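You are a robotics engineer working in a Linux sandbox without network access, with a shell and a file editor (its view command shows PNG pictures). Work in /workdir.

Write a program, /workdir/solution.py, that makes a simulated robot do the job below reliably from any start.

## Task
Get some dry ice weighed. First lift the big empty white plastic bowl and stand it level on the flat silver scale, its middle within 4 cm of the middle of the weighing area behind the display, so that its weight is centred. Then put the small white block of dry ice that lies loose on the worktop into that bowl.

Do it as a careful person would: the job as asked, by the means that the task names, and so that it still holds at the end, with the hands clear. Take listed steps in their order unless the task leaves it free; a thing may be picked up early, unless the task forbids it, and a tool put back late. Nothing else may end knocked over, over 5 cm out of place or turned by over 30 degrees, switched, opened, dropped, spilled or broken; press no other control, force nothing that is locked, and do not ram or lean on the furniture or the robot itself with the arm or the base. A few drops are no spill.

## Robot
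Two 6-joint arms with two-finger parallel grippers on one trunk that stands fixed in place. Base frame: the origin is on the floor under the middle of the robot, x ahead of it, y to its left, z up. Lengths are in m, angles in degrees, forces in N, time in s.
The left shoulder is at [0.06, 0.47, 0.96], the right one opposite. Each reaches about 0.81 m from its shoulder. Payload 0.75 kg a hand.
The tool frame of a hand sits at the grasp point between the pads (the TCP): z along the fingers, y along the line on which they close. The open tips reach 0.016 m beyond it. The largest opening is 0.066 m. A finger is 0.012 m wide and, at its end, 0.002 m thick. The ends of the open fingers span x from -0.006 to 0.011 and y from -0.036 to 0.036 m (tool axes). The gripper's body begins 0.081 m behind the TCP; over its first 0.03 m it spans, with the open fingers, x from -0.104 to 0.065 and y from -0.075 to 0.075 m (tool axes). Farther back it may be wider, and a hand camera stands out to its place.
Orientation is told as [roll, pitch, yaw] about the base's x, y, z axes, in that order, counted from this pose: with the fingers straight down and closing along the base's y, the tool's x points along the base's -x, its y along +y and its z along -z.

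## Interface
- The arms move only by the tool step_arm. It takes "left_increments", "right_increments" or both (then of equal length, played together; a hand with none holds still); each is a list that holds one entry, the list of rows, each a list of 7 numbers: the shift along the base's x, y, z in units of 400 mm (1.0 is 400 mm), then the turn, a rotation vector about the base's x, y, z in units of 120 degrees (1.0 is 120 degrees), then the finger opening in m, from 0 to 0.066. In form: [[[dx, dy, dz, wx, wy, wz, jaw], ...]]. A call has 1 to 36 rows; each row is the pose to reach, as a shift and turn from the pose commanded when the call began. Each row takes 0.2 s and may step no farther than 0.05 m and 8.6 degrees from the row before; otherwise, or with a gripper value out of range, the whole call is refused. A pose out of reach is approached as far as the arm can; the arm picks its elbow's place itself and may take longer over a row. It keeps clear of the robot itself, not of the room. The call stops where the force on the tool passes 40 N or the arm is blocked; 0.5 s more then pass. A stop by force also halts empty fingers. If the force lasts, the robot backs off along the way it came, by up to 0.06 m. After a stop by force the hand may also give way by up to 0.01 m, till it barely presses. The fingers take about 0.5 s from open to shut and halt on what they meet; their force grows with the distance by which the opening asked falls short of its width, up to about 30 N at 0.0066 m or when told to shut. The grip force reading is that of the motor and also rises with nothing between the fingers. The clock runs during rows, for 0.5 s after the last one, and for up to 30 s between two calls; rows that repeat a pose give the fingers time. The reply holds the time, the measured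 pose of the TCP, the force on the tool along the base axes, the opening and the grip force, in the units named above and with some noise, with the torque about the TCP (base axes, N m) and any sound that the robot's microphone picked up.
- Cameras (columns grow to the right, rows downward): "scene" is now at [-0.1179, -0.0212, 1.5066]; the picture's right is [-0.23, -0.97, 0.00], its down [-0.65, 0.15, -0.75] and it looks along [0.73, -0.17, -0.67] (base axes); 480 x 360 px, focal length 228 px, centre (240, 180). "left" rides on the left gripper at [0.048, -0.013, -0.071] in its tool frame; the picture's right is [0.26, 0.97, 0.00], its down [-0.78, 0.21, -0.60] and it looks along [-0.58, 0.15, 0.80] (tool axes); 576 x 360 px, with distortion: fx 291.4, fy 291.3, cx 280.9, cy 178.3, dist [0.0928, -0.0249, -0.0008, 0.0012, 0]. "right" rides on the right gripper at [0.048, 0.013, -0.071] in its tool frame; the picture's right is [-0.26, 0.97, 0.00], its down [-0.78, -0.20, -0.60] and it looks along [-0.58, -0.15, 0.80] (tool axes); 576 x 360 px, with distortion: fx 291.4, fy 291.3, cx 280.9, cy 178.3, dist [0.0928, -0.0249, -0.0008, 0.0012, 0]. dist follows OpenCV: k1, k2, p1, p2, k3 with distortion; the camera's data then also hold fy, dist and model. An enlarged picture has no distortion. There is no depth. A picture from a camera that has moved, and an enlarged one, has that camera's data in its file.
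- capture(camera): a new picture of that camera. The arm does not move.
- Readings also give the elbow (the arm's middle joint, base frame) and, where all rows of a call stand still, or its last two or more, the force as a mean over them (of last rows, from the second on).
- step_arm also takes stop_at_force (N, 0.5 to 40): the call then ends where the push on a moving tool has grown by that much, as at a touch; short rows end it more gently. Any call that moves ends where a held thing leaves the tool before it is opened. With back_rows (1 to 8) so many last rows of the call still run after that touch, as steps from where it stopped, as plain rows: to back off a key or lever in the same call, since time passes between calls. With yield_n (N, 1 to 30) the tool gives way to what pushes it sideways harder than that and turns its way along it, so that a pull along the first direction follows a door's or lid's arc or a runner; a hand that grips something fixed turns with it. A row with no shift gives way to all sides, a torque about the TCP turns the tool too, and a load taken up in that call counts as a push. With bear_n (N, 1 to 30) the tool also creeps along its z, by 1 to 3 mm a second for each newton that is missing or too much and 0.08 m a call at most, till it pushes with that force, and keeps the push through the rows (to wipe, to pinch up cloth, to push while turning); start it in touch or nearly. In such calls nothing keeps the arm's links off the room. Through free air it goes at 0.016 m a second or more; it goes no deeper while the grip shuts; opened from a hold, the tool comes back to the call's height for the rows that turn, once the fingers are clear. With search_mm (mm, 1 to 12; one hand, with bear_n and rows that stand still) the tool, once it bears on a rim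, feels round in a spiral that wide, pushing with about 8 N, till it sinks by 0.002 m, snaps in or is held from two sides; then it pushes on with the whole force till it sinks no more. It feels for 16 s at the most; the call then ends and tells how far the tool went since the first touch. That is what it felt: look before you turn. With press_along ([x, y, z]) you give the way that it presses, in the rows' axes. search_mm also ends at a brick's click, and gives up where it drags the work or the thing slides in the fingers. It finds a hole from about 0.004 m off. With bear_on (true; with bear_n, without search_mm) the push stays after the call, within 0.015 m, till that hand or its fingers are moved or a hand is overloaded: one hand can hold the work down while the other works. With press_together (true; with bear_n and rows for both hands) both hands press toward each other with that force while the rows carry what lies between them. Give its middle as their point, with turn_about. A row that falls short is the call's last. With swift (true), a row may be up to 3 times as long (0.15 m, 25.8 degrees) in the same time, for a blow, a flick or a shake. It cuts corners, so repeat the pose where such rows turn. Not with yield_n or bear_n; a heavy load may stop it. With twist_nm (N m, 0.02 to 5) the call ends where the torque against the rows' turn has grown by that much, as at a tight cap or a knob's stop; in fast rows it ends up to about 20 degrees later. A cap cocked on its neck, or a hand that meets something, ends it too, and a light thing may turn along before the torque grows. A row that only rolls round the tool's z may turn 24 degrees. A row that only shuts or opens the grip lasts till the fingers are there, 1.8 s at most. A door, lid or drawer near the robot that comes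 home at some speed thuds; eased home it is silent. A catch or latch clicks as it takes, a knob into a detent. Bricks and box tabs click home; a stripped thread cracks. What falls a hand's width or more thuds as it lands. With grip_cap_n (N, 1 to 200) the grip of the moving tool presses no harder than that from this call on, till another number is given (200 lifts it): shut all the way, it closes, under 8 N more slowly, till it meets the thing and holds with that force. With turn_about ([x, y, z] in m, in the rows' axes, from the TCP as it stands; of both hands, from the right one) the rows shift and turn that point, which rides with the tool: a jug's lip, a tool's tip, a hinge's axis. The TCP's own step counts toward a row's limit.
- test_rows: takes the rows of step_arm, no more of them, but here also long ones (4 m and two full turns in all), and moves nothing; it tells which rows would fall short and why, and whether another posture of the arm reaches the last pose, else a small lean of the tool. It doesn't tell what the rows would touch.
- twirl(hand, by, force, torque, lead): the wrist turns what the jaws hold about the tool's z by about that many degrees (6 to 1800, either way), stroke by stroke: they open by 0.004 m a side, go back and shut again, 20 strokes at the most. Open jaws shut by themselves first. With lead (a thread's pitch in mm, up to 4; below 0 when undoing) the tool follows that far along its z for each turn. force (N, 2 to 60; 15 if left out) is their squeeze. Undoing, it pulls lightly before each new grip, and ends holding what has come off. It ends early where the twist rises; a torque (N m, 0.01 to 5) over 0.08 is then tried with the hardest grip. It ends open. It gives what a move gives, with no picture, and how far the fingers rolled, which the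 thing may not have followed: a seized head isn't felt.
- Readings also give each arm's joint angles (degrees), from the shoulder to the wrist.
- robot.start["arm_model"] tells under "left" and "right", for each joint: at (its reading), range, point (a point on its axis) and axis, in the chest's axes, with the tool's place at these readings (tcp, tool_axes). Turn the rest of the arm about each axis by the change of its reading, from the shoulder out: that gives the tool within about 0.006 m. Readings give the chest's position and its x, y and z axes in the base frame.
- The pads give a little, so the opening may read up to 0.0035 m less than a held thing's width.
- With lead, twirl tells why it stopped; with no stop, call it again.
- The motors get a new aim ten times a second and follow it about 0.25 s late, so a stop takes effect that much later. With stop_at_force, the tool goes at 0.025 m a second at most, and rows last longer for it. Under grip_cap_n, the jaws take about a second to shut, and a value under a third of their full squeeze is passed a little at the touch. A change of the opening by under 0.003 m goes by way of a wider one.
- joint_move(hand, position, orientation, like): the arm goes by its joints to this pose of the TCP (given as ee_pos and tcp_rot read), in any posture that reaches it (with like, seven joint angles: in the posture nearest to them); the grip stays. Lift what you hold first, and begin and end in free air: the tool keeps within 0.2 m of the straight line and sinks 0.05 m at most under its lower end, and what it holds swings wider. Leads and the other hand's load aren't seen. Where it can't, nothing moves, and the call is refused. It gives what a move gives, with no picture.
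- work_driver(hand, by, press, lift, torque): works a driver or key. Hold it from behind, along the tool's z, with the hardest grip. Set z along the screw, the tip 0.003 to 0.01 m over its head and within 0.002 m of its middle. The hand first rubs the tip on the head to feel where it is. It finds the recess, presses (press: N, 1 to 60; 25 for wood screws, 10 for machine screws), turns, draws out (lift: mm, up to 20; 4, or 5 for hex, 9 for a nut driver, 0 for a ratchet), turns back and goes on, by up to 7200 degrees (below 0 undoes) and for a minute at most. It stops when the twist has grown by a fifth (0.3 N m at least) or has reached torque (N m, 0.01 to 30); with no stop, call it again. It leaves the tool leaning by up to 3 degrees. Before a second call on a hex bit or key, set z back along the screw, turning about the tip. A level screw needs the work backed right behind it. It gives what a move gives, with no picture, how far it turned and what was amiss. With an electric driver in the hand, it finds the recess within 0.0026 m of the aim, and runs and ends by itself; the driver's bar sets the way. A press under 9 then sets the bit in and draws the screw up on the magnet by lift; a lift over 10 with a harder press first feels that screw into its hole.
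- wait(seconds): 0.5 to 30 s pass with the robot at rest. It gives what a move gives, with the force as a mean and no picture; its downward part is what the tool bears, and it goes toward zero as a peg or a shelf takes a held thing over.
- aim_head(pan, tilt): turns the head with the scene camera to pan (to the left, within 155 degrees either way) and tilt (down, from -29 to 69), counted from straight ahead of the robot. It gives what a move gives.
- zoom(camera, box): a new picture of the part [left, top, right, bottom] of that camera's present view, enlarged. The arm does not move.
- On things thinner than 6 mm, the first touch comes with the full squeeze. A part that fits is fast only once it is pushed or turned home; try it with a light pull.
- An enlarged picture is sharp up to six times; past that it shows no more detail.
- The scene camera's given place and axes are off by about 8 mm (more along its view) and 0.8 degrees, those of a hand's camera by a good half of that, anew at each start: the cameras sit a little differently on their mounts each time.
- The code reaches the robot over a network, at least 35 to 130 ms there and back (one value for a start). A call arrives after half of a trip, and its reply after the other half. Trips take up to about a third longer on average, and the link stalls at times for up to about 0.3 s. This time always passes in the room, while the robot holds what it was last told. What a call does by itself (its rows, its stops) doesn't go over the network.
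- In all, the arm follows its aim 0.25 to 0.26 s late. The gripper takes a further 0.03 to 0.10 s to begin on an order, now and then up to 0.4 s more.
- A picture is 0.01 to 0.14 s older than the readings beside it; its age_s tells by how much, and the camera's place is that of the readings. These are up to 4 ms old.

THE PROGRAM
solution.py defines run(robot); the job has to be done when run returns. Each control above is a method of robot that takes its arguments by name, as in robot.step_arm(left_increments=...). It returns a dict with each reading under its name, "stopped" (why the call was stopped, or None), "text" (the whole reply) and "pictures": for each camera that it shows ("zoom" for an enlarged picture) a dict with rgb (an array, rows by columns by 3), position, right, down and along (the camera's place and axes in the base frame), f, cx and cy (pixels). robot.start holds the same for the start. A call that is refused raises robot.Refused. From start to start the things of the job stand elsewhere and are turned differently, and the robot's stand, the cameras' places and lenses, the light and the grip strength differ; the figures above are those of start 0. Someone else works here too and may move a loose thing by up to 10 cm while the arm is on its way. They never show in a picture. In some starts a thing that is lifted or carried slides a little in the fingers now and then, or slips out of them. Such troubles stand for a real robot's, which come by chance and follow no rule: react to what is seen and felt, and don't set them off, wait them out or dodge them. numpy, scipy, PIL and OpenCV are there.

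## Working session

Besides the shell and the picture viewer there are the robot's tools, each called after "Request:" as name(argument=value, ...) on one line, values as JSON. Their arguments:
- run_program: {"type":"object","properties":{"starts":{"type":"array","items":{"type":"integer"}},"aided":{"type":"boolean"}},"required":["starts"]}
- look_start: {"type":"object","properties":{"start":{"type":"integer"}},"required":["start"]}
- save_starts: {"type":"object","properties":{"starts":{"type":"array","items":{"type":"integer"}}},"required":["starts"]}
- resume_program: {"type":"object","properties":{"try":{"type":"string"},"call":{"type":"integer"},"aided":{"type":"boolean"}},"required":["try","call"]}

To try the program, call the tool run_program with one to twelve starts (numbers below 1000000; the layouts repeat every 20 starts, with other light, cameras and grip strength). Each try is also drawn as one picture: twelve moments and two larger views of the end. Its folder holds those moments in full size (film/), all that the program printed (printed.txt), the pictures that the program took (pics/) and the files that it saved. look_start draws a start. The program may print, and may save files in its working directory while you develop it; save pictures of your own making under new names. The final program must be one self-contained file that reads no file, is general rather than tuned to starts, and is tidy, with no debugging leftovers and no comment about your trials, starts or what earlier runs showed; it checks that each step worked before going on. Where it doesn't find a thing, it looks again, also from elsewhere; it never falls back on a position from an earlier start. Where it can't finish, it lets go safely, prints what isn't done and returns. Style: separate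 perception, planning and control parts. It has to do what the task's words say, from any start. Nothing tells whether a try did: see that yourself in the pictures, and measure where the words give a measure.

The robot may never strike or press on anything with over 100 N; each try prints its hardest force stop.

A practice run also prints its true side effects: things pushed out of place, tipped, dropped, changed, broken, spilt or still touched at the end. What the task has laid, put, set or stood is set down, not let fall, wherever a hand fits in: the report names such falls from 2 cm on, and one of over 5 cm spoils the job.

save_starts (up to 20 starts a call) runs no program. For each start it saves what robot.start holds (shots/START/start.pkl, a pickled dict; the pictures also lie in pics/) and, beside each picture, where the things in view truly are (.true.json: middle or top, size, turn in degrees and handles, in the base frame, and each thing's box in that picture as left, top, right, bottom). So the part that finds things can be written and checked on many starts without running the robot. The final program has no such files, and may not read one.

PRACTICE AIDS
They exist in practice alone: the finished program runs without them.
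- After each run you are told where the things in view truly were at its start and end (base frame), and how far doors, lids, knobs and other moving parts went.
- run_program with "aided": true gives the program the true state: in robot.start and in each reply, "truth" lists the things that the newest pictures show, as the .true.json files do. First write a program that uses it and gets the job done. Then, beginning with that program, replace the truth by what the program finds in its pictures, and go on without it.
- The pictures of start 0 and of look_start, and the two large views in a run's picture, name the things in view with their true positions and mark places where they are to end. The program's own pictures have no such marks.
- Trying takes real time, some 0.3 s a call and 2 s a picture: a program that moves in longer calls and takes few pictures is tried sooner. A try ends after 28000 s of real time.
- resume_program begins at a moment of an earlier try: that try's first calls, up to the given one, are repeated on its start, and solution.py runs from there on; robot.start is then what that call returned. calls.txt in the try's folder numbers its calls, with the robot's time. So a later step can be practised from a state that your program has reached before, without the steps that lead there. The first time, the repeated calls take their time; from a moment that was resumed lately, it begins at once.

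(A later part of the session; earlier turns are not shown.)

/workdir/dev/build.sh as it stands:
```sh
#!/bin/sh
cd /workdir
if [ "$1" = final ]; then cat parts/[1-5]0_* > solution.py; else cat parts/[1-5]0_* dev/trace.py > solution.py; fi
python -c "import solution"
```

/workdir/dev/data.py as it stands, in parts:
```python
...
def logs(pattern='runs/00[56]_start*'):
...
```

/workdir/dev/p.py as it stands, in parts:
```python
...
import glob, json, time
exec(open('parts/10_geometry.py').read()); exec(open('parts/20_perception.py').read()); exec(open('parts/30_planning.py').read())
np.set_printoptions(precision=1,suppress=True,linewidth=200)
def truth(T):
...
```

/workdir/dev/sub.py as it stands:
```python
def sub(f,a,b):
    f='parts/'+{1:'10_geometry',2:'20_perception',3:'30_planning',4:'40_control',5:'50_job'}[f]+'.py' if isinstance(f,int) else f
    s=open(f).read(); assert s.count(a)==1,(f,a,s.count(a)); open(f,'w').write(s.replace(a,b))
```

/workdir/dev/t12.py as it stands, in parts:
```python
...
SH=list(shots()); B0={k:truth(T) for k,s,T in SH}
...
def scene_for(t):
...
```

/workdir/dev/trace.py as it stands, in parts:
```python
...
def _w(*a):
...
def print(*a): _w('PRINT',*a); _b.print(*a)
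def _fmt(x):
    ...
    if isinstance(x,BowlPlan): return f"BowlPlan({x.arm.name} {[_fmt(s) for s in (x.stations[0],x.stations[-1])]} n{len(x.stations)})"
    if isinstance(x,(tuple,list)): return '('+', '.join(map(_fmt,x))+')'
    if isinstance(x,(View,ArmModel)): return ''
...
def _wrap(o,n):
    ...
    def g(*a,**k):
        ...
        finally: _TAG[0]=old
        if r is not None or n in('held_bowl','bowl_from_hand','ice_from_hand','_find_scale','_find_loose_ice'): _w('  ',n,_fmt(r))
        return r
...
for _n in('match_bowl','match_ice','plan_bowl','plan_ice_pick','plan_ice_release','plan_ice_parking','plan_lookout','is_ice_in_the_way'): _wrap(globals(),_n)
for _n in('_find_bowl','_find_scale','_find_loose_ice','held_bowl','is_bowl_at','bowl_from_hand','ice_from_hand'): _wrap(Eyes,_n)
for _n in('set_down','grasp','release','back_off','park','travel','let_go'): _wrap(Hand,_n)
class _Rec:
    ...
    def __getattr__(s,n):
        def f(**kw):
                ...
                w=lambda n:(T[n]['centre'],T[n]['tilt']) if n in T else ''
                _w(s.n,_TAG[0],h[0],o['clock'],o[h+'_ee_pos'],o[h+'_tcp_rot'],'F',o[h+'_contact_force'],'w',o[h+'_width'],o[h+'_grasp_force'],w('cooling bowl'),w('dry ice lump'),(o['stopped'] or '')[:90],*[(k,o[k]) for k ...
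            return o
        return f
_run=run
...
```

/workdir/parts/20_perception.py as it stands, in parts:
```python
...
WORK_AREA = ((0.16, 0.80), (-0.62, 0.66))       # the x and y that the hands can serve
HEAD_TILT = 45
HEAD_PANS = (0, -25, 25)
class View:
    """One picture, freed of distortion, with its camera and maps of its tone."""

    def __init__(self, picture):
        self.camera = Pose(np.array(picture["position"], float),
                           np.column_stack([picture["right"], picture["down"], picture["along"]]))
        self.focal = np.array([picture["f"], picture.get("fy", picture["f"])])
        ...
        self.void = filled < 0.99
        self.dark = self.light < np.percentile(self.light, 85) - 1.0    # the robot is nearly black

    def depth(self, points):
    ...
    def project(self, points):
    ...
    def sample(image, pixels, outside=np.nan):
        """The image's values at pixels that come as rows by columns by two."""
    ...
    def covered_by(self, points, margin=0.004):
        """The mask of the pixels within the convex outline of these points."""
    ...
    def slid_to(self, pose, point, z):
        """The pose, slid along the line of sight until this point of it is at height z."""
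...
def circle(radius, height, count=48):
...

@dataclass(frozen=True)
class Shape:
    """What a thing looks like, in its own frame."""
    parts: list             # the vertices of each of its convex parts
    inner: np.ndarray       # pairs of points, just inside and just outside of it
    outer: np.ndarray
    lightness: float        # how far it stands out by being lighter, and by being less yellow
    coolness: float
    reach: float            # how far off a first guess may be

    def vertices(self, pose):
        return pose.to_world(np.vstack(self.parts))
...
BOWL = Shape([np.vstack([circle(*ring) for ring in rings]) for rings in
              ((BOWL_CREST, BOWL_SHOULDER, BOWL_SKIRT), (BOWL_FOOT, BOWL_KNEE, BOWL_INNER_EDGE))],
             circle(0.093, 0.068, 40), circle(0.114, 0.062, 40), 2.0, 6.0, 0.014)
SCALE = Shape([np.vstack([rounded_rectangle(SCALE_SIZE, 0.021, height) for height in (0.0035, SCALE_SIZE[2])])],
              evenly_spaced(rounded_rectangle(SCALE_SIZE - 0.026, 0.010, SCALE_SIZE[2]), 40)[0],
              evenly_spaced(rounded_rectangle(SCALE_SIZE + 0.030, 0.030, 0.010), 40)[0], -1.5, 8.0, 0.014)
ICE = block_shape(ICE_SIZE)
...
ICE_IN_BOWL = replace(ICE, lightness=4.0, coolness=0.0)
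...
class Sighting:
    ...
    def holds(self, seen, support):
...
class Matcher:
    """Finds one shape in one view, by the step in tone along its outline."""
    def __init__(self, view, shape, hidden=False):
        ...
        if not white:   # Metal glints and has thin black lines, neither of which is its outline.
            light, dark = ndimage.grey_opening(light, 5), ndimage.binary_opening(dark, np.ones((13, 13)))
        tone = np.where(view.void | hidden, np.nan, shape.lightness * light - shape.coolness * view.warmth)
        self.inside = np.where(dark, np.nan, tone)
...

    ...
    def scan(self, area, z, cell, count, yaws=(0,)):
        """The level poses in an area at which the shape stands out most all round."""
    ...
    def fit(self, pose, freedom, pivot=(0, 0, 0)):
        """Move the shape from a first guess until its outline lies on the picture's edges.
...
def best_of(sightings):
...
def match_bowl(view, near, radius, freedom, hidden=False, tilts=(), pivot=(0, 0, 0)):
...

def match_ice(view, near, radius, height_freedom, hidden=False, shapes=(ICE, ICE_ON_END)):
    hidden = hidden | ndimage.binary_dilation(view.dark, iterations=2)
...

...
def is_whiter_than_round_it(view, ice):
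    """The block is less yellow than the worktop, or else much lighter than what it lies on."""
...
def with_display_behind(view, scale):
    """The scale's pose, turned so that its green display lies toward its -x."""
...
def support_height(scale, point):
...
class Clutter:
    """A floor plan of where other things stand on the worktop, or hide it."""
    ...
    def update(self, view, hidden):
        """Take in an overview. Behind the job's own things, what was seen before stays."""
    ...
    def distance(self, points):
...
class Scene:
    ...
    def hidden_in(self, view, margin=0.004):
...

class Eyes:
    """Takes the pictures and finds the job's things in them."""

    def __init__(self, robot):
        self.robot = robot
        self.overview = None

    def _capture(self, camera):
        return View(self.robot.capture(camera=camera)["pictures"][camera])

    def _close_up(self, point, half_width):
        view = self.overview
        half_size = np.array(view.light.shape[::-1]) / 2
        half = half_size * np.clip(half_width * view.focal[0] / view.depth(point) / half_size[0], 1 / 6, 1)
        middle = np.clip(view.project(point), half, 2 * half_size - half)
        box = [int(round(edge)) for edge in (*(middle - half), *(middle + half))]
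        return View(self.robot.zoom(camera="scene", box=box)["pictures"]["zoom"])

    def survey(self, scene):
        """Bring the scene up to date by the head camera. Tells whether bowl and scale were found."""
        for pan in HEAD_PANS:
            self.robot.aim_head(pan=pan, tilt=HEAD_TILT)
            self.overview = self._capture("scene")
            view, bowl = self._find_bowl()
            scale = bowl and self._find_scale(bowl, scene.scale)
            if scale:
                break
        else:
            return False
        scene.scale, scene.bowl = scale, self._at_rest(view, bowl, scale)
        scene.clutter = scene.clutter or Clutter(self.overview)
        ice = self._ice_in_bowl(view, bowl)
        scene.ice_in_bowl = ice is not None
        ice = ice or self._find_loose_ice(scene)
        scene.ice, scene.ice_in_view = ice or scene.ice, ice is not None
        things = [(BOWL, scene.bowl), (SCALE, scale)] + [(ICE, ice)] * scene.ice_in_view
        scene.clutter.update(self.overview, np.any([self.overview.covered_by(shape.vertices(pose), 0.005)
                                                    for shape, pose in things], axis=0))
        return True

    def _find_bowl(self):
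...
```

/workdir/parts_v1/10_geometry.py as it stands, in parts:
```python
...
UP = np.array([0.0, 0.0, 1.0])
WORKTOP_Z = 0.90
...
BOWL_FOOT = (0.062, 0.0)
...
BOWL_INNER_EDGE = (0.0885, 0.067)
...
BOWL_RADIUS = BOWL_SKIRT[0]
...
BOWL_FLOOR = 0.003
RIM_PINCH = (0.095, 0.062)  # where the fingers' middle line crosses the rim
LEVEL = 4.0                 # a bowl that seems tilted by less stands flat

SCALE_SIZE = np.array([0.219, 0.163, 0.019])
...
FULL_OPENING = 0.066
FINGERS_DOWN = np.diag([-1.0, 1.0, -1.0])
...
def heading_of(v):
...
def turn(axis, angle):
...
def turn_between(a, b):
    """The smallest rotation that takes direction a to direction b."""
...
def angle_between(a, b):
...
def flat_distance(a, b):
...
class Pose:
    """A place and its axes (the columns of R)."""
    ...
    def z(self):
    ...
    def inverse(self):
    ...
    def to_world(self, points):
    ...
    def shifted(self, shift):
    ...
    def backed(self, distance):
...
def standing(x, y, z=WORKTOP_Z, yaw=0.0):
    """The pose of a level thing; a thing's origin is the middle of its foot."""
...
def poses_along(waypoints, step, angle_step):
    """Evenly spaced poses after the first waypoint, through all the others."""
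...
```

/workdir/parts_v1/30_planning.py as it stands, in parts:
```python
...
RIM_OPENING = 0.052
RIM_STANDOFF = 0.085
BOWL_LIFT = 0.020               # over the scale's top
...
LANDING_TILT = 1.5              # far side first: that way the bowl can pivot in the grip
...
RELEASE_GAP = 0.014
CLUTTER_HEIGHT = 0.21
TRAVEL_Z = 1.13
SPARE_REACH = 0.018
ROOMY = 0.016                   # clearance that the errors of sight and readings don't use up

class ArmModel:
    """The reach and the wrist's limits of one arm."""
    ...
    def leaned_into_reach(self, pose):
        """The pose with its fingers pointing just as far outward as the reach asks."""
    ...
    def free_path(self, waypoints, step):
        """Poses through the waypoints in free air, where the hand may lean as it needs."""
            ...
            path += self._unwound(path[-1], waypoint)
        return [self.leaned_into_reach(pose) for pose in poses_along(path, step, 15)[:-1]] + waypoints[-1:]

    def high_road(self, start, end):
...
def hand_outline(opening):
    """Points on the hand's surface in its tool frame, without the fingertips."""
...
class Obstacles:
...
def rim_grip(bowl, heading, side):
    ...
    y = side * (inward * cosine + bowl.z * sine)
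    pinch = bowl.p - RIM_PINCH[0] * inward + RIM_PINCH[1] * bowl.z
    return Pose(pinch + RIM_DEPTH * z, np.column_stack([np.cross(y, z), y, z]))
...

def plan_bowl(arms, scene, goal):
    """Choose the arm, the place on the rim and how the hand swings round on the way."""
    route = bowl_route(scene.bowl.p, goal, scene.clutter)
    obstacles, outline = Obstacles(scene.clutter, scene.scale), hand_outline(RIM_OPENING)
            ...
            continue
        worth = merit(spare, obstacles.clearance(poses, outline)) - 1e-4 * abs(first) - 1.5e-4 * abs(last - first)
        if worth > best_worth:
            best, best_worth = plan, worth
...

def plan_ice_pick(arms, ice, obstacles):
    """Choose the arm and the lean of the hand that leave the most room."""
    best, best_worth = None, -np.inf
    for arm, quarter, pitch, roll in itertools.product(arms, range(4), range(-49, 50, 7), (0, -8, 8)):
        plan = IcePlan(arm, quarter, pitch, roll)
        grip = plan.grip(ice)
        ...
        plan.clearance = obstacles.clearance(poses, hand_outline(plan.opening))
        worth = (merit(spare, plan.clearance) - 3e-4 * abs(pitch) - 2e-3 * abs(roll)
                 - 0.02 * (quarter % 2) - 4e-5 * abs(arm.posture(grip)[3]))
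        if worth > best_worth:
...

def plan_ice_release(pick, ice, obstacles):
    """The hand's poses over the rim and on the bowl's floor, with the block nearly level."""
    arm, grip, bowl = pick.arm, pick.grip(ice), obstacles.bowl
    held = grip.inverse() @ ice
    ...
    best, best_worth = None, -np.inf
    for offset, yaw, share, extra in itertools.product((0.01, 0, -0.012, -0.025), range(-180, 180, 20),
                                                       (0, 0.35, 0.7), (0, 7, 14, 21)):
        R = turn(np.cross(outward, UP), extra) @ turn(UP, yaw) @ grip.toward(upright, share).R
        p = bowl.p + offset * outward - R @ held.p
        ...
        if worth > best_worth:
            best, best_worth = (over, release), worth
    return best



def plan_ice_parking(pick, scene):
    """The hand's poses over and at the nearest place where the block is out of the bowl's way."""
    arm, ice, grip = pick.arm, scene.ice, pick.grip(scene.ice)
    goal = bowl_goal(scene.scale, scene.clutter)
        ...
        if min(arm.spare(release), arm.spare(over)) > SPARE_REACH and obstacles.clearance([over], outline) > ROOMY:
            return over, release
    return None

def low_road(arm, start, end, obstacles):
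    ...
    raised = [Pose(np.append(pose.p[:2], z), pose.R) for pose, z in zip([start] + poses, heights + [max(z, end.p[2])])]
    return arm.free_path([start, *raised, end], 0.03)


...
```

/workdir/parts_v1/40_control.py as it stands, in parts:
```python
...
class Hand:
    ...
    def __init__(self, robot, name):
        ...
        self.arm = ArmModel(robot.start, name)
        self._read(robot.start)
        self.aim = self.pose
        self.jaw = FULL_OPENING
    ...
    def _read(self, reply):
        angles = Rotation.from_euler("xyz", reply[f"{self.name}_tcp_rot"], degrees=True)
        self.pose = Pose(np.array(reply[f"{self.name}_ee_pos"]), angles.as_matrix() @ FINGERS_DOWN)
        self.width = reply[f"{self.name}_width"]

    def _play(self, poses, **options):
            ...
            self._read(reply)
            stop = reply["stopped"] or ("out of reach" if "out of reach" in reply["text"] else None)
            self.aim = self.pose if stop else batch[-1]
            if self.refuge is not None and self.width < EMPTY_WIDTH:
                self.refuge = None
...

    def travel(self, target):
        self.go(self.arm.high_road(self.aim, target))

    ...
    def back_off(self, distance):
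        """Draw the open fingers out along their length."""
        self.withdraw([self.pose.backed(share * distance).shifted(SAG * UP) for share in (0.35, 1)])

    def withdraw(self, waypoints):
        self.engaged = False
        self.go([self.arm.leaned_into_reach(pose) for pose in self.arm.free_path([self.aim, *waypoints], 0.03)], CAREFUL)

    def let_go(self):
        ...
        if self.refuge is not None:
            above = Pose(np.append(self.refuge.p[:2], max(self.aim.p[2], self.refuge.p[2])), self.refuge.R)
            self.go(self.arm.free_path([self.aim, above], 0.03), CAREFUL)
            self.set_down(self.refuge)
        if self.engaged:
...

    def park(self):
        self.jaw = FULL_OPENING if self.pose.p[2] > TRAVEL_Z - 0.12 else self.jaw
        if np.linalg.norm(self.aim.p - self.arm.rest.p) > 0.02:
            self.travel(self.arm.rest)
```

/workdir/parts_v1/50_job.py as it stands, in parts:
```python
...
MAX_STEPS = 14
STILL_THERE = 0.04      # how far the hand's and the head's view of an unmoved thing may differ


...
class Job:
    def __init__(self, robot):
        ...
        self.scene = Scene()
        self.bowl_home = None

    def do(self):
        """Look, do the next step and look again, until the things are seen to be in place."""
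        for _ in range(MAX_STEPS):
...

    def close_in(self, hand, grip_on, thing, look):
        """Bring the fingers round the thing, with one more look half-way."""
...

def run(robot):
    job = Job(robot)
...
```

```bash
cd /workdir; python - <<'E'
import sys; sys.path.insert(0,'dev')
from sub import sub
sub(2,'''            light, dark = ndimage.grey_opening(light, 5), ndimage.binary_opening(dark, np.ones((13, 13)))
''','''            glint, line = (int(view.focal[0] / share) | 1 for share in (180, 70))
            light, dark = ndimage.grey_opening(light, glint), ndimage.binary_opening(dark, np.ones((line, line)))
''')
sub(2,'''    def __init__(self, picture):
        self.camera = Pose(np.array(picture["position"], float),
''','''    def __init__(self, picture, correction=0.0):
        self.camera = Pose(np.array(picture["position"], float) + correction,
''')
sub(2,'''        self.dark = self.light < np.percentile(self.light, 85) - 1.0    # the robot is nearly black
''','''        self.shade = np.percentile(self.light, 85) - self.light
        self.dark = self.shade > 1.0    # the robot is nearly black

    def robot_mask(self):
        """All that may be the robot, even where the light falls on it."""
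        return ndimage.binary_dilation(self.shade > 0.55, iterations=2)
''')
s=open('parts/20_perception.py').read()
i=s.index('class Eyes:')
s=s[:i]+'''class Eyes:
    """Takes the pictures and finds the job's things in them."""

    def __init__(self, robot):
        self.robot = robot
        self.overview = None

    def _capture(self, camera, correction=0.0):
        return View(self.robot.capture(camera=camera)["pictures"][camera], correction)

    def _close_up(self, point, half_width):
        view = self.overview
        half_size = np.array(view.light.shape[::-1]) / 2
        half = half_size * np.clip(half_width * view.focal[0] / view.depth(point) / half_size[0], 1 / 6, 1)
        middle = np.clip(view.project(point), half, 2 * half_size - half)
        box = [int(round(edge)) for edge in (*(middle - half), *(middle + half))]
        return View(self.robot.zoom(camera="scene", box=box)["pictures"]["zoom"])

    # ---- By the head camera, with the hands out of the way ----

    def survey(self, scene):
        """Bring the scene up to date. Tells whether bowl and scale were found."""
        for pan in HEAD_PANS:
            self.robot.aim_head(pan=pan, tilt=HEAD_TILT)
            self.overview = self._capture("scene")
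            view, bowl = self._find_bowl()
            scale = bowl and self._find_scale(bowl, scene.scale)
            if scale:
                break
        else:
            return False
        scene.scale, scene.bowl = scale, self._at_rest(view, bowl, scale)
        scene.clutter = scene.clutter or Clutter(self.overview)
        ice = self._ice_in_bowl(view, bowl)
        scene.ice_in_bowl = ice is not None
        ice = ice or self._find_loose_ice(scene)
        scene.ice, scene.ice_in_view = ice or scene.ice, ice is not None
        things = [(BOWL, scene.bowl), (SCALE, scale)] + [(ICE, ice)] * scene.ice_in_view
        scene.clutter.update(self.overview, np.any([self.overview.covered_by(shape.vertices(pose), 0.005)
                                                    for shape, pose in things], axis=0))
        return True

    def _find_bowl(self):
        for guess in Matcher(self.overview, BOWL).scan(WORK_AREA, WORKTOP_Z + 0.01, 0.008, 3):
            view = self._close_up(guess.p + 0.04 * UP, 0.19)
            found = match_bowl(view, guess, 0.03, (0.03, 0.03, 0.03, 10, 10, 0), tilts=(12,))
            if found.holds(0.5, 0.65):
                return view, found.pose
        return None, None

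    @staticmethod
    def _at_rest(view, bowl, scale):
        """A picture tells direction better than distance, so the bowl is slid onto what bears it."""
        rise = BOWL_FOOT[0] * np.linalg.norm(bowl.z[:2]) if angle_between(bowl.z, UP) > LEVEL else 0.0
        middle = bowl.to_world([0, 0, 0.05])
        high = view.slid_to(bowl, middle, WORKTOP_Z + SCALE_SIZE[2] + 0.05)
        rest = view.slid_to(bowl, middle, (WORKTOP_Z + rise if rise else support_height(scale, high.p)) + 0.05)
        return rest if rise else standing(*rest.p)

    def _find_scale(self, bowl, last):
        matcher = Matcher(self.overview, SCALE, self.overview.covered_by(BOWL.vertices(bowl)))
        guesses = matcher.scan(WORK_AREA, WORKTOP_Z, 0.01, 3, range(0, 180, 12))
        for guess in [last] * (last is not None) + guesses:
            view = self._close_up(guess.p, 0.19)
            scale = match_scale(view, [guess], view.covered_by(BOWL.vertices(bowl)))
            if scale is not None:
                return scale if guess is last else with_display_behind(view, scale)
        return None

    @staticmethod
    def _ice_in_bowl(view, bowl):
        outside = ~view.covered_by(bowl.to_world(circle(*BOWL_INNER_EDGE)), 0)
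        found = match_ice(view, bowl.shifted(BOWL_FLOOR * UP), 0.07, 0.004, outside, [ICE_IN_BOWL])
        return found.pose if found.holds(0.4, 0.45) else None

    def _find_loose_ice(self, scene):
        area = ((scene.clutter.front_edge, WORK_AREA[0][1]), WORK_AREA[1])
        matcher = Matcher(self.overview, ICE, scene.hidden_in(self.overview))
        guesses = matcher.scan(area, WORKTOP_Z, 0.005, 12)
        guesses.sort(key=lambda guess: -self._plainness(guess))
        return next(filter(None, (self.ice_near(scene, guess, 0.02) for guess in guesses[:4])), None)

    def _plainness(self, guess):
        """How well the overview shows a white spot here, on a plain ground."""
        view = self.overview
        inner, outer = (view.project(guess.to_world(probes))[None] for probes in (ICE.inner, ICE.outer))
        tone = ICE.lightness * view.light - ICE.coolness * view.warmth
        spot, ground = view.sample(tone, inner, 0.0).mean(), view.sample(tone, outer, 0.0)
        return min(spot - np.median(ground), 1.0) - np.mean(np.abs(ground - np.median(ground)))

    # ---- By the head camera, with a hand at work. None means not seen. ----

    def ice_near(self, scene, expected, radius):
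        view = self._close_up(expected.p, radius + 0.03)
        found = match_ice(view, expected, radius, 0.015, scene.hidden_in(view))
        if not (found.holds(0.6, 0.88) and is_whiter_than_round_it(view, found.pose)):
            return None
        middle = found.pose.p + 0.01 * UP
        high = view.slid_to(found.pose, middle, WORKTOP_Z + SCALE_SIZE[2] + 0.01)
        return view.slid_to(found.pose, middle, support_height(scene.scale, high.p) + 0.01)

    def bowl_near(self, expected, radius):
        view = self._close_up(expected.p + 0.04 * UP, radius + 0.14)
        found = match_bowl(view, expected, radius, (0.03, 0.03, 0.015, 0, 0, 0), view.robot_mask())
        middle = np.array([0, 0, 0.05])
        if found.holds(0.25, 0.7):
            return view.slid_to(found.pose, found.pose.to_world(middle), expected.to_world(middle)[2])
        return None

    def held_bowl(self, expected):
        """The carried bowl; the hand's height stands in for its distance."""
        view = self._close_up(expected.p + 0.04 * UP, 0.2)
        found = match_bowl(view, expected, 0.04, (0.03, 0.03, 0.03, 10, 10, 0), view.robot_mask(), tilts=(12,))
        if found.holds(0.25, 0.6):
            return view.slid_to(found.pose, found.pose.to_world(RIM_PINCH), expected.to_world(RIM_PINCH)[2])
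        return None

    # ---- By a hand's camera: things as that hand's readings place them ----

    def bowl_from_hand(self, hand, expected, radius, carried=None):
        """A carried block hides part of the bowl."""
        view = self._capture(hand.name, hand.correction)
        hidden = carried is not None and view.covered_by(ICE.vertices(carried), 0.008)
        pivot = RIM_PINCH if carried is None else np.zeros(3)
        found = match_bowl(view, expected, radius, (0.03, 0.03, 0.005, 4, 4, 0), hidden, pivot=pivot)
        return found.pose if found.holds(0.18, 0.8) else None

    def ice_from_hand(self, hand, expected, radius):
        """Of the block's two like ends, the one nearer to the expected turn is its x."""
        view = self._capture(hand.name, hand.correction)
        found = match_ice(view, expected, radius, 0.02)
        if found.holds(0.6, 0.75) and is_whiter_than_round_it(view, found.pose):
            return Pose(found.pose.p, turn(UP, 180 * (found.pose.R[:, 0] @ expected.R[:, 0] < 0)) @ found.pose.R)
        return None
'''
open('parts/20_perception.py','w').write(s)
sub(2,'''def match_ice(''','''def match_scale(view, guesses, hidden):
    matcher = Matcher(view, SCALE, hidden)
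    found = best_of([matcher.fit(guess, (0.03, 0.03, 0.015, 0, 0, 20)) for guess in guesses])
    return view.slid_to(found.pose, found.pose.p + 0.015 * UP, WORKTOP_Z + 0.015) if found.holds(0.2, 0.7) else None


def match_ice(''')
sub(1,'''RIM_PINCH = (0.095, 0.062)  # where the fingers' middle line crosses the rim
''','''RIM_PINCH = np.array([-0.095, 0.0, 0.062])  # where the fingers' middle line crosses the rim
''')
sub(3,"pinch = bowl.p - RIM_PINCH[0] * inward + RIM_PINCH[1] * bowl.z","pinch = bowl.p + RIM_PINCH[0] * inward + RIM_PINCH[2] * bowl.z")
E
cat > dev/t17.py <<'E'
# hand-camera height freedom, on all logged first looks
import sys; sys.path.insert(0,'dev')
from p import *
import re
for r,L in logs('runs/009_*'):
    tr=open(f'runs/{r}/trace.txt').read()
    m=re.search(r"plan_bowl.*?P\(\[(.*?)\] yaw (-?\d+)",tr); p=np.array(eval(m[1]))/1000; 
    exp=standing(p[0],p[1],.9,float(m[2])); out=[]
    for e in [e for e in L if e['tag']=='bowl_from_hand'][:2]:
        v=View(e['pic'])
        for hf in (.005,.02):
            f=match_bowl(v,exp,.05,(.03,.03,hf,4,4,0),pivot=RIM_PINCH)
            out.append(f"{(f.pose.to_world(RIM_PINCH)-exp.to_world(RIM_PINCH))*1000} t{angle_between(f.pose.z,UP):.1f} s{f.support:.2f}")
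    print(r[-2:],' | '.join(out))
E
python dev/t17.py
```

```text
21 [ 11.5 -12.9   0.9] t0.9 s1.00 | [ 11.3 -13.6   2.1] t1.1 s0.98 | [ 12.1 -11.5   1.1] t0.7 s0.98 | [ 12.  -12.2   2.1] t1.0 s0.98
22 [ 6.7  3.4 -0.4] t1.1 s1.00 | [ 6.8  3.9 -0.9] t1.3 s1.00 | [ 6.2  2.6 -0.5] t0.8 s1.00 | [ 6.4  3.3 -1.3] t1.0 s0.98
23 [-9.  11.4  4.8] t4.2 s0.98 | [-9.8  8.6  8.4] t3.8 s1.00 | [-12.3  12.1   4.1] t4.9 s0.98 | [-12.9  10.1   6.9] t4.1 s1.00
24 [13.8 -4.6  1.4] t1.0 s1.00 | [13.4 -5.3  2.2] t0.8 s1.00 | [14.2 -4.6  0.9] t1.2 s0.90 | [13.7 -5.4  2.1] t0.8 s0.92
25 [ -9.7 -15.1  -1.1] t2.9 s1.00 | [ -9.4 -14.5  -2.2] t2.7 s1.00 | [ -9.1 -11.1  -2.1] t3.0 s1.00 | [-8.6 -9.7 -4. ] t2.7 s1.00
26 [-17.  -18.7  -1.6] t3.9 s1.00 | [-17.1 -17.1  -2.9] t3.7 s1.00 | [-16.8 -13.9  -3.4] t4.1 s0.98 | [-16.2 -11.5  -6.8] t3.2 s0.96
27 [-19.3  22.4   5.8] t3.8 s1.00 | [-20.   21.2   8. ] t3.1 s1.00 | [-21.5  28.    4.1] t4.3 s0.90 | [-26.   20.4  12.5] t3.1 s0.91
29 [-4.9 -6.3  2.1] t4.1 s1.00 | [-5.9 -9.5  6. ] t3.8 s0.98 | [-7.   1.1  1.9] t3.4 s0.98 | [-7.4 -0.3  3.9] t3.6 s1.00
30 [-1.2  2.4 -0.2] t0.7 s1.00 | [-1.1  2.7 -0.5] t0.7 s1.00 | [-0.2  4.4 -0. ] t0.4 s0.98 | [-0.1  4.5 -0.1] t0.3 s0.98
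31 [ 5.6 21.7  0.2] t2.0 s1.00 | [ 5.4 23.4  2.1] t1.9 s1.00 | [ 5.3 20.5 -0. ] t1.2 s1.00 | [ 5.3 20.8  0.2] t1.2 s1.00
```

```bash
cd /workdir; python - <<'E'
import sys; sys.path.insert(0,'dev')
from sub import sub
sub(2,"(0.03, 0.03, 0.005, 4, 4, 0), hidden","(0.03, 0.03, 0.008, 4, 4, 0), hidden")
# planning
sub(3,'''        return [self.leaned_into_reach(pose) for pose in poses_along(path, step, 15)[:-1]] + waypoints[-1:]
''','''        return [self.leaned_into_reach(pose) for pose in poses_along(path, step, 15)]
''')
sub(3,"SPARE_REACH = 0.018\n","SPARE_REACH = 0.020             # a nearly straight arm reads friction as a large force\n")
sub(3,'''def plan_bowl(arms, scene, goal):
    """Choose the arm, the place on the rim and how the hand swings round on the way."""
''','''def plan_bowl(arms, scene, goal, tried):
    """Choose the arm, the place on the rim and how the hand swings round on the way.

    The hand had best end beside the bowl, where it doesn't hide it from the head.
    """
''')
sub(3,'''        worth = merit(spare, obstacles.clearance(poses, outline)) - 1e-4 * abs(first) - 1.5e-4 * abs(last - first)
''','''        hiding = max(45 + arm.side * (last - heading_of(goal)), 0)
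        repeats = sum(other.arm is arm and abs(other.heading - first) < 10 for other in tried)
        worth = (merit(spare, obstacles.clearance(poses, outline)) - 4e-4 * hiding - 0.01 * repeats
                 - 1e-4 * abs(first) - 1.5e-4 * abs(last - first))
''')
sub(3,'''def plan_ice_pick(arms, ice, obstacles):
    """Choose the arm and the lean of the hand that leave the most room."""
    best, best_worth = None, -np.inf
    for arm, quarter, pitch, roll in itertools.product(arms, range(4), range(-49, 50, 7), (0, -8, 8)):
''','''def plan_ice_pick(arms, ice, obstacles, tried=(), quarters=range(4)):
    """Choose the arm and the lean of the hand that leave the most room."""
    best, best_worth = None, -np.inf
    for arm, quarter, pitch, roll in itertools.product(arms, quarters, range(-49, 50, 7), (0, -8, 8)):
''')
sub(3,'''        worth = (merit(spare, plan.clearance) - 3e-4 * abs(pitch) - 2e-3 * abs(roll)
''','''        repeats = sum(other.arm is arm and other.quarter == quarter and abs(other.pitch - pitch) < 10 for other in tried)
        worth = (merit(spare, plan.clearance) - 3e-4 * abs(pitch) - 2e-3 * abs(roll) - 0.01 * repeats
''')
sub(3,'''def plan_ice_release(pick, ice, obstacles):
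    """The hand's poses over the rim and on the bowl's floor, with the block nearly level."""
''','''@dataclass
class Landing:
    """The hand's poses over and at the place where it sets the block down."""
    over: Pose
    release: Pose
    yaw: float = 0.0


def plan_ice_release(pick, ice, obstacles, yaws=range(-180, 180, 20)):
    """Over the rim and onto the bowl's floor, with the block nearly level."""
''')
sub(3,'''    for offset, yaw, share, extra in itertools.product((0.01, 0, -0.012, -0.025), range(-180, 180, 20),
                                                       (0, 0.35, 0.7), (0, 7, 14, 21)):
''','''    for offset, yaw, share, extra in itertools.product((0.01, 0, -0.012, -0.025), yaws, (0, 0.35, 0.7), range(0, 29, 7)):
''')
sub(3,'''            best, best_worth = (over, release), worth
    return best



def plan_ice_parking(pick, scene):
    """The hand's poses over and at the nearest place where the block is out of the bowl's way."""
''','''            best, best_worth = Landing(over, release, yaw), worth
    return best


def plan_ice_parking(pick, scene):
    """The nearest place where the block is out of the bowl's way."""
''')
sub(3,"            return over, release\n","            return Landing(over, release)\n")
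sub(3,'''    return arm.free_path([start, *raised, end], 0.03)
''','''    return [*raised, end]
''')
# control
sub(4,'''        self._read(robot.start)
''','''        self.correction = np.zeros(3)   # makes the readings agree with the head camera
        self._read(robot.start)
''')
sub(4,'''        self.pose = Pose(np.array(reply[f"{self.name}_ee_pos"]), angles.as_matrix() @ FINGERS_DOWN)
        self.width = reply[f"{self.name}_width"]
''','''        self.pose = Pose(reply[f"{self.name}_ee_pos"] + self.correction, angles.as_matrix() @ FINGERS_DOWN)
        self.width = reply[f"{self.name}_width"]

    def _correct(self, shift):
        self.correction, self.arm.shoulder = self.correction + shift, self.arm.shoulder + shift
        self.pose, self.aim = self.pose.shifted(shift), self.aim.shifted(shift)
        self.refuge = self.refuge and self.refuge.shifted(shift)

    def align(self, seen, known, point=(0, 0, 0)):
        """Correct the readings, so that this point of a thing that the hand has seen is at its known place."""
        shift = known.to_world(point) - seen.to_world(point)
        self._correct(shift)
        return seen.shifted(shift)
''')
sub(4,'''            stop = reply["stopped"] or ("out of reach" if "out of reach" in reply["text"] else None)
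            self.aim = self.pose if stop else batch[-1]
''','''            stop = reply["stopped"]
            self.aim = self.pose if stop else batch[-1]
''')
sub(4,'''    def travel(self, target):
''','''    def fly(self, waypoints):
        """Go through free air, where the hand may lean as its reach asks."""
        self.go(self.arm.free_path([self.aim, *waypoints], 0.03), CAREFUL)

    def travel(self, target):
''')
sub(4,'''        self.withdraw([self.pose.backed(share * distance).shifted(SAG * UP) for share in (0.35, 1)])

    def withdraw(self, waypoints):
        self.engaged = False
        self.go([self.arm.leaned_into_reach(pose) for pose in self.arm.free_path([self.aim, *waypoints], 0.03)], CAREFUL)
''','''        self.withdraw([self.pose.backed(share * distance) for share in (0.35, 1)])

    def withdraw(self, waypoints):
        self.engaged = False
        self.fly([pose.shifted(SAG * UP) for pose in waypoints])
''')
sub(4,'''            above = Pose(np.append(self.refuge.p[:2], max(self.aim.p[2], self.refuge.p[2])), self.refuge.R)
            self.go(self.arm.free_path([self.aim, above], 0.03), CAREFUL)
''','''            self.fly([Pose(np.append(self.refuge.p[:2], max(self.aim.p[2], self.refuge.p[2])), self.refuge.R)])
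''')
sub(4,'''    def park(self):
''','''    def park(self):
        self._correct(-self.correction)
''')
s=open('parts/50_job.py').read()
i=s.index('    def close_in('); j=s.index('def run(robot)')
s=s[:i]+'''    def tried_on(self, thing):
        """The plans already tried on a thing where it is now."""
        return [plan for place, plan in self.tries if flat_distance(place, thing.p) < 0.012]

    @staticmethod
    def make_sure_of(name, expected, by_head, by_hand, looked_again):
        """The head camera tells even a small move; where the arm blocks it, the hand's has to do."""
        if by_hand is None:
            raise Mishap(f"the hand's camera doesn't find the {name}")
        seen, limit = (by_hand, 0.03) if by_head is None else (by_head, 0.015)
        if (flat_distance(by_hand.p, expected.p) > CAMERAS_DIFFER
                or flat_distance(seen.p, expected.p) > limit and not looked_again):
            raise Mishap(f"the {name} isn't where it was")

    @staticmethod
    def close_in(hand, grip_on, thing, look, point=(0, 0, 0)):
        """Bring the fingers round the thing, with one more look half-way."""
        hand.engaged = True
        hand.nudge(grip_on(thing).backed(0.045))
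        seen = look(hand, thing, 0.01)
        if seen is None or flat_distance(seen.p, thing.p) > 0.025:
            raise Mishap("the thing in front of the fingers has gone")
        hand.settle(grip_on(hand.align(seen, thing, point)), speed=SLOW, tries=3)

    # ---- The bowl ----

    def move_bowl(self, goal):
        plan = plan_bowl(self.arms, self.scene, goal, self.tried_on(self.scene.bowl))
        if plan is None:
            raise Stuck("the bowl or its place is out of reach")
        hand = self.hands[plan.arm.name]
        held = self.take_bowl(hand, plan)
        for station in plan.stations:
            held = self.carry_bowl_to(hand, held, station, 0.006 if station is plan.stations[-1] else 0.02)
        landing = Pose(goal, plan.stations[-1].R @ turn([0, 1, 0], LANDING_TILT))
        hand.set_down(hand.arm.leaned_into_reach(landing @ held.inverse()))
        hand.release(RIM_OPENING)
        hand.back_off(RIM_STANDOFF)

    def take_bowl(self, hand, plan):
        """Grip the rim. Returns the bowl's pose in the hand."""
        bowl = Pose(self.scene.bowl.p, turn_between(UP, self.scene.bowl.z) @ plan.stations[0].R)
        looked_again = bool(self.tried_on(bowl))
        self.tries.append((bowl.p, plan))
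        hand.travel(plan.grip(bowl).backed(RIM_STANDOFF))
        seen = self.eyes.bowl_from_hand(hand, bowl, 0.05)
        self.make_sure_of("bowl", bowl, self.eyes.bowl_near(bowl, 0.06), seen, looked_again)
        hand.jaw = RIM_OPENING
        self.close_in(hand, plan.grip, hand.align(seen, bowl, RIM_PINCH), self.eyes.bowl_from_hand, RIM_PINCH)
        hand.grasp(0.006, 0.028)
        return hand.pose.inverse() @ bowl

    def carry_bowl_to(self, hand, held, station, tolerance):
        """Bring the bowl level to a station, by what the head camera sees of it in the hand."""
        for _ in range(3):
            hand.settle(hand.arm.leaned_into_reach(station @ held.inverse()), 0.006, tries=2)
            hand.refuge = hand.pose.shifted(-BOWL_LIFT * UP)
            bowl = self.eyes.held_bowl(hand.pose @ held)
            if bowl is None:
                raise Mishap("the bowl isn't seen in the hand")
            held = hand.pose.inverse() @ bowl
            if (flat_distance(bowl.p, station.p) < tolerance and bowl.p[2] > station.p[2] - 0.008
                    and angle_between(bowl.z, UP) < LEVEL):
                break
        return held

    # ---- The dry ice ----

    def search_for_ice(self):
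        """Look with a hand's camera where the head's can't see."""
        scene = self.scene
        for spot in hiding_places(scene):
            lookout = plan_lookout(self.arms, spot, Obstacles(scene.clutter, scene.scale, scene.bowl))
            if lookout is None:
                continue
            hand = self.hands[lookout[0].name]
            hand.travel(lookout[1])
            ice = self.eyes.ice_from_hand(hand, standing(*spot), 0.14)
            hand.park()
            if ice is not None:
                scene.ice = Pose(np.append(ice.p[:2], support_height(scene.scale, ice.p)), ice.R)
                return
        raise Mishap("the dry ice isn't found")

    def move_ice(self, into_bowl):
        """Put the block into the bowl, or else down where the bowl will leave room round it."""
        scene, ice = self.scene, self.scene.ice
        obstacles = Obstacles(scene.clutter, scene.scale, scene.bowl)
        plan = plan_ice_pick(self.arms, ice, obstacles, self.tried_on(ice))
        if plan is None:
            raise Stuck("the dry ice is out of reach")
        if plan.clearance < 0.002 and flat_distance(ice.p, scene.bowl.p) < BOWL_RADIUS + 0.06 and into_bowl:
            self.move_bowl(self.bowl_home)
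            return
        hand = self.hands[plan.arm.name]
        seen = self.look_at_ice(hand, plan)

        # With the readings corrected, the arm's reach is known better.
        plan = plan_ice_pick([plan.arm], ice, obstacles, quarters=[plan.quarter])
        landing = plan and (plan_ice_release(plan, ice, obstacles) if into_bowl else plan_ice_parking(plan, scene))
        if landing is None:
            raise Mishap("the dry ice, or a place for it, is out of this arm's reach")
        hand.jaw = plan.opening
        self.close_in(hand, plan.grip, seen, self.eyes.ice_from_hand)
        hand.grasp(0.013, 0.042)
        held = hand.pose.inverse() @ seen

        road = low_road(plan.arm, plan.grip(ice).backed(0.035), landing.over, obstacles)
        hand.fly([pose.shifted(SAG * UP) for pose in road])
        if into_bowl:
            self.look_at_bowl_below(hand, hand.pose @ held)
            landing = plan_ice_release(plan, ice, obstacles, landing.yaw + np.array([0, -15, 15])) or landing
            hand.nudge(landing.over)
        scene.ice = landing.release @ held
        hand.set_down(landing.release)
        hand.release(hand.width + RELEASE_GAP)
        hand.withdraw([landing.over.shifted(SAG * UP)])

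    def look_at_ice(self, hand, plan):
        """Bring the hand's camera over the block and align the hand by it."""
        scene, ice = self.scene, self.scene.ice
        looked_again = bool(self.tried_on(ice))
        self.tries.append((ice.p, plan))
        hand.travel(plan.lookout(ice))
        seen = self.eyes.ice_from_hand(hand, ice, 0.12)
        if seen is not None:
            scene.ice = Pose(np.append(seen.p[:2], support_height(scene.scale, seen.p)), seen.R)
        self.make_sure_of("dry ice", ice, self.eyes.ice_near(scene, ice, 0.06), seen, looked_again)
        scene.ice = ice
        return hand.align(seen, ice)

    def look_at_bowl_below(self, hand, carried):
        """Make sure that the bowl still stands on the scale, and align the hand by it."""
        bowl = self.scene.bowl
        by_head = self.eyes.bowl_near(bowl, 0.06)
        by_hand = self.eyes.bowl_from_hand(hand, bowl, 0.04, carried) or by_head
        self.make_sure_of("bowl", bowl, by_head, by_hand, False)
        hand.align(by_hand, bowl)


'''+s[j:]
s=s.replace('''STILL_THERE = 0.04      # how far the hand's and the head's view of an unmoved thing may differ
''','''CAMERAS_DIFFER = 0.07   # at most, on the place of one thing
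''').replace('''        self.bowl_home = None

''','''        self.bowl_home = None
        self.tries = []     # each grip that was begun: the thing's place and the plan

''')
open('parts/50_job.py','w').write(s)
sub('dev/trace.py',"'is_bowl_at',","'bowl_near','ice_near',")
sub('dev/trace.py',"'_find_scale','_find_loose_ice'): _w","'_find_scale','_find_loose_ice','bowl_near','ice_near'): _w")
sub('dev/trace.py',"'travel','let_go')","'travel','let_go','fly')")
sub('dev/trace.py',"    if isinstance(x,(tuple,list))","    if isinstance(x,Landing): return f'Landing({_fmt(x.release)} yaw {x.yaw})'\n    if isinstance(x,(tuple,list))")
sub('dev/trace.py',"            return o\n        return f","                if 'out of reach' in o['text']: _w('TEXT',o['text'][:600])\n            return o\n        return f")
sub('dev/trace.py',"and 'joints allow' not in k","and 'joints allow' not in k and not k.startswith(('stopped','stops'))")
E
dev/build.sh; cat dev/t12.py
```

```text
exec(open('dev/p.py').read()); exec(open('parts/30_planning.py').read())
E=Eyes(None)
SH=list(shots()); B0={k:truth(T) for k,s,T in SH}
L8=next(logs('runs/005_start0'))[1]; v=View(L8[0]['pic']); t0=truth(L8[0]['T']); C0=Clutter(v)
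C0.update(v,np.any([v.covered_by(a.vertices(t0[n].shifted([0.004,-0.005,0])),.006) for a,n in((BOWL,'bowl'),(SCALE,'scale'),(ICE,'ice'))],0))
import copy
def scene_for(t):
    C=copy.copy(C0); d=t['bowl'].p-t0['bowl'].p-[0.004,-0.005,0]; C.places=C0.places+d; C.front_edge+=d[0]
    return Scene(bowl=t['bowl'],scale=t['scale'],ice=t.get('ice'),clutter=C,ice_in_view=True)
if __name__=='__main__' and len(sys.argv)==1:
  for k,s,T in SH:
    t=truth(T); sc=scene_for(t); arms=[ArmModel(s,n) for n in('left','right')]; t1=time.time()
    goal=bowl_goal(sc.scale,sc.clutter); p=plan_bowl(arms,sc,goal)
    out=f"{k} {p.arm.name} {p.heading:.0f}>{heading_of(p.stations[-1].R[:,0]):.0f} n{len(p.stations)} minx {min(x.p[0] for x in p.stations)-goal[0]:.3f} ease {(goal-pan_middle(sc.scale))[:2]*1000}"
    if sc.ice is not None:
        way=is_ice_in_the_way(arms,sc); ob=Obstacles(sc.clutter,sc.scale,standing(*goal) if not way else sc.bowl); q=plan_ice_pick(arms,sc.ice,ob); g=q.grip(sc.ice)
        over,rel=plan_ice_parking(q,sc) if way else plan_ice_release(q,sc.ice,ob)
        road=low_road(q.arm,g.backed(.035),over,ob)
        out+=f" | way {way} {q.arm.name} q{q.quarter} p{q.pitch} r{q.roll} cl {q.clearance*1000:.0f} rel {(rel.p-(sc.ice.p if way else goal))*1000} cl {ob.clearance([rel],hand_outline(q.width+.014))*1000:.0f} road z {[int(1000*(r.p[2]-.9)) for r in road[::max(1,len(road)//6)]]} minspare {min(q.arm.spare(r) for r in road+q.arm.high_road(q.arm.rest,q.lookout(sc.ice)))*1000:.0f}"
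    print(out,f"{time.time()-t1:.1f}s")
```

```bash
cd /workdir; python - <<'E'
import sys; sys.path.insert(0,'dev')
from sub import sub
sub(5,'''        if seen is not None:
            scene.ice = Pose(np.append(seen.p[:2], support_height(scene.scale, seen.p)), seen.R)
        self.make_sure_of("dry ice", ice, self.eyes.ice_near(scene, ice, 0.06), seen, looked_again)
        scene.ice = ice
''','''        self.make_sure_of("dry ice", ice, self.eyes.ice_near(scene, ice, 0.06), seen, looked_again)
''')
sub('dev/t12.py','plan_bowl(arms,sc,goal)','plan_bowl(arms,sc,goal,[])')
sub('dev/t12.py','over,rel=plan_ice_parking(q,sc) if way else plan_ice_release(q,sc.ice,ob)','ld=plan_ice_parking(q,sc) if way else plan_ice_release(q,sc.ice,ob); over,rel=ld.over,ld.release')
sub('dev/t12.py','road=low_road(q.arm,g.backed(.035),over,ob)','road=q.arm.free_path([g]+low_road(q.arm,g.backed(.035),over,ob),.03)')
E
dev/build.sh; python dev/t12.py | cut -c1-220; grep -rh -o "out of reach.\{0,250\}" runs/00[1-7]*/calls.txt runs/00[1-7]*/printed.txt 2>/dev/null | head -3
```

```text
0 right 15>45 n7 minx -0.015 ease [-10.   0.] | way False left q2 p-14 r0 cl 30 rel [-4.5  2.4 28.4] cl 28 road z [37, 79, 119, 134, 134, 139] minspare 24 2.8s
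1 right 15>45 n7 minx -0.015 ease [-10.   0.] | way False left q1 p-35 r0 cl 26 rel [ 10.7 -12.4  27.6] cl 24 road z [35, 49, 79, 129, 139, 139, 139] minspare 26 2.2s
2 right 15>60 n7 minx -0.015 ease [-10.   0.] | way False left q2 p0 r0 cl 31 rel [ 0.7  0.8 22. ] cl 27 road z [36, 54, 100, 134, 134, 134, 133] minspare 51 2.5s
3 right 15>60 n7 minx -0.015 ease [-10.   0.] | way False left q0 p-35 r0 cl 26 rel [  8.1 -14.1  30.7] cl 25 road z [35, 49, 59, 89, 129, 139, 139, 141] minspare 65 2.8s
4 right 15>45 n7 minx -0.015 ease [-10.   0.] | way False left q0 p0 r0 cl 29 rel [-7.1 12.4 23.2] cl 18 road z [36, 69, 109, 134, 134, 134] minspare 22 2.3s
5 right 15>45 n7 minx -0.015 ease [-10.   0.] | way False left q2 p-7 r8 cl 29 rel [-10.7   8.7  28.2] cl 17 road z [40, 57, 57, 84, 137, 137, 137, 139] minspare 21 2.8s
6 right 15>45 n7 minx -0.015 ease [-10.   0.] | way False left q0 p0 r0 cl 31 rel [-10.3  14.1  26.1] cl 12 road z [36, 54, 77, 124, 134, 134, 137] minspare 21 2.4s
7 right 15>45 n7 minx -0.015 ease [-10.   0.] | way False left q2 p-7 r0 cl 31 rel [-6.1  6.3 29.6] cl 13 road z [37, 54, 64, 111, 134, 134, 140] minspare 26 1.9s
8 right 15>45 n7 minx -0.015 ease [-10.   0.] | way True left q1 p-21 r0 cl 21 rel [ -1.2 120.3  21.2] cl 28 road z [37, 53, 53, 53, 53, 56, 56] minspare 21 1.1s
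9 right 15>45 n7 minx -0.015 ease [-10.   0.] | way False left q2 p0 r0 cl 31 rel [ 0.6 -0.8 22. ] cl 27 road z [36, 54, 94, 134, 134, 134, 133] minspare 24 2.3s
10 right 15>45 n7 minx -0.015 ease [-10.   0.] | way False left q2 p-42 r0 cl 16 rel [ 3.6 -6.5 31.4] cl 18 road z [42, 64, 86, 111, 136, 136, 136, 136, 136, 142, 142] minspare 22 1.9s
11 left -30>-30 n7 minx -0.015 ease [-10.   0.] | way True left q0 p-28 r0 cl 27 rel [-21.9  80.5  21.4] cl 27 road z [36, 52, 52, 52, 56, 56] minspare 138 1.2s
12 right 15>45 n7 minx -0.015 ease [-10.   0.] | way False left q2 p-21 r0 cl 29 rel [-5.3  3.3 30. ] cl 30 road z [37, 80, 133, 133, 133, 140] minspare 26 2.4s
13 right 15>45 n7 minx -0.015 ease [-10.   0.] | way False left q2 p0 r0 cl 31 rel [-6.7 10.5 22. ] cl 25 road z [36, 54, 54, 107, 134, 134, 134] minspare 25 2.3s
14 right 15>45 n7 minx -0.015 ease [-10.   0.] | way False left q2 p28 r0 cl 27 rel [-0.7 -3.  28.5] cl 25 road z [34, 77, 130, 140, 140, 140] minspare 22 2.3s
15 right 15>45 n7 minx -0.015 ease [-10.   0.] | way False left q2 p0 r0 cl 31 rel [ 5.9 -9.3 22. ] cl 29 road z [36, 64, 103, 134, 134, 134, 133] minspare 24 2.3s
16 right 15>45 n7 minx -0.015 ease [-10.   0.] | way False left q0 p-28 r0 cl 26 rel [-7.1  6.8 32.4] cl 25 road z [46, 97, 132, 142, 142, 143] minspare 23 2.4s
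17 right 15>45 n7 minx -0.015 ease [-10.   0.] | way False left q0 p0 r0 cl 31 rel [-8.8 11.3 23.2] cl 18 road z [36, 54, 54, 74, 113, 134, 134, 134] minspare 29 2.4s
18 right 15>45 n7 minx -0.015 ease [-10.   0.] | way False left q2 p0 r0 cl 31 rel [-8.7 11.6 23.3] cl 17 road z [36, 54, 54, 107, 134, 134, 134] minspare 24 2.2s
19 right 15>45 n7 minx -0.015 ease [-10.   0.] | way False left q0 p0 r0 cl 31 rel [-3.4  4.3 26.1] cl 16 road z [36, 54, 80, 134, 134, 134, 137] minspare 23 2.1s
out of reach, approached as far as the arm can: row 3 (row 3: the arm is stretched; short by 0.005 m and 0.0 degrees)', "right joints allow a turn about the tool's z of: [210.0, -140.0]", 'head pan, tilt: [0.1, 45.1]']
```

```bash
cd /workdir; cat > dev/t18.py <<'E'
import sys; sys.argv.append('x'); exec(open('dev/t12.py').read())
def side(ob,pose,out):
    P=pose.to_world(out); h=P[:,2]-.9
    return [round(1000*x) for x in (np.maximum(ob.clutter.distance(P),h-CLUTTER_HEIGHT).min(), distance_to_bowl(ob.bowl,P).min() if ob.bowl else 0, h.min())]
for k,s,T in SH:
    t=truth(T); sc=scene_for(t); arms=[ArmModel(s,n) for n in('left','right')]
    goal=bowl_goal(sc.scale,sc.clutter); p=plan_bowl(arms,sc,goal,[])
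    way=is_ice_in_the_way(arms,sc); ob=Obstacles(sc.clutter,sc.scale,standing(*goal) if not way else sc.bowl); q=plan_ice_pick(arms,sc.ice,ob)
    o=hand_outline(FULL_OPENING)
    print(k,'bowl standoff',side(Obstacles(sc.clutter,sc.scale,sc.bowl),p.grip(sc.bowl).backed(RIM_STANDOFF),o),'grip',side(Obstacles(sc.clutter,sc.scale),p.grip(sc.bowl),o),'end',side(Obstacles(sc.clutter,sc.scale),rim_grip(standing(*goal),heading_of(p.stations[-1].R[:,0]),p.arm.side),o),'ice look',side(ob,q.lookout(sc.ice),o),'grip',side(ob,q.grip(sc.ice),hand_outline(q.opening)),q.quarter,q.pitch)
E
python dev/t18.py
```

```text
0 bowl standoff [69, 60, 97] grip [50, 0, 22] end [143, 0, 41] ice look [128, 80, 102] grip [164, 31, 20] 2 -14
1 bowl standoff [69, 60, 97] grip [50, 0, 22] end [143, 0, 41] ice look [107, 82, 77] grip [38, 55, 16] 1 -35
2 bowl standoff [69, 60, 97] grip [50, 0, 22] end [117, 0, 41] ice look [108, 77, 111] grip [104, 41, 21] 2 0
3 bowl standoff [69, 60, 97] grip [50, 0, 22] end [117, 0, 41] ice look [110, 119, 77] grip [40, 89, 16] 0 -35
4 bowl standoff [69, 60, 97] grip [50, 0, 22] end [143, 0, 41] ice look [126, 57, 111] grip [112, 29, 21] 0 0
5 bowl standoff [69, 60, 97] grip [50, 0, 22] end [143, 0, 41] ice look [69, 157, 104] grip [42, 83, 19] 2 -7
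6 bowl standoff [69, 60, 97] grip [50, 0, 22] end [143, 0, 41] ice look [99, 89, 111] grip [87, 60, 21] 0 0
7 bowl standoff [69, 60, 97] grip [50, 0, 22] end [143, 0, 41] ice look [113, 132, 107] grip [109, 43, 21] 2 -7
8 bowl standoff [69, 60, 97] grip [50, 0, 22] end [143, 0, 41] ice look [63, 197, 95] grip [31, 162, 19] 1 -21
9 bowl standoff [69, 60, 97] grip [50, 0, 22] end [143, 0, 41] ice look [62, 93, 111] grip [40, 59, 21] 2 0
10 bowl standoff [69, 60, 97] grip [50, 0, 22] end [143, 0, 41] ice look [31, 62, 67] grip [17, 16, 14] 2 -42
11 bowl standoff [145, 60, 97] grip [116, 0, 22] end [174, 0, 41] ice look [79, 236, 87] grip [27, 204, 17] 0 -28
12 bowl standoff [69, 60, 97] grip [50, 0, 22] end [143, 0, 41] ice look [105, 81, 95] grip [105, 32, 19] 2 -21
13 bowl standoff [69, 60, 97] grip [50, 0, 22] end [143, 0, 41] ice look [74, 108, 111] grip [73, 82, 21] 2 0
14 bowl standoff [69, 60, 97] grip [50, 0, 22] end [143, 0, 41] ice look [132, 54, 107] grip [142, 29, 17] 2 28
15 bowl standoff [69, 60, 97] grip [50, 0, 22] end [143, 0, 41] ice look [86, 76, 111] grip [64, 39, 21] 2 0
16 bowl standoff [69, 60, 97] grip [50, 0, 22] end [143, 0, 41] ice look [137, 78, 87] grip [140, 26, 17] 0 -28
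17 bowl standoff [69, 60, 97] grip [50, 0, 22] end [143, 0, 41] ice look [195, 141, 111] grip [191, 74, 21] 0 0
18 bowl standoff [69, 60, 97] grip [50, 0, 22] end [143, 0, 41] ice look [118, 121, 111] grip [118, 102, 21] 2 0
19 bowl standoff [69, 60, 97] grip [50, 0, 22] end [143, 0, 41] ice look [81, 80, 111] grip [62, 35, 21] 0 0
```

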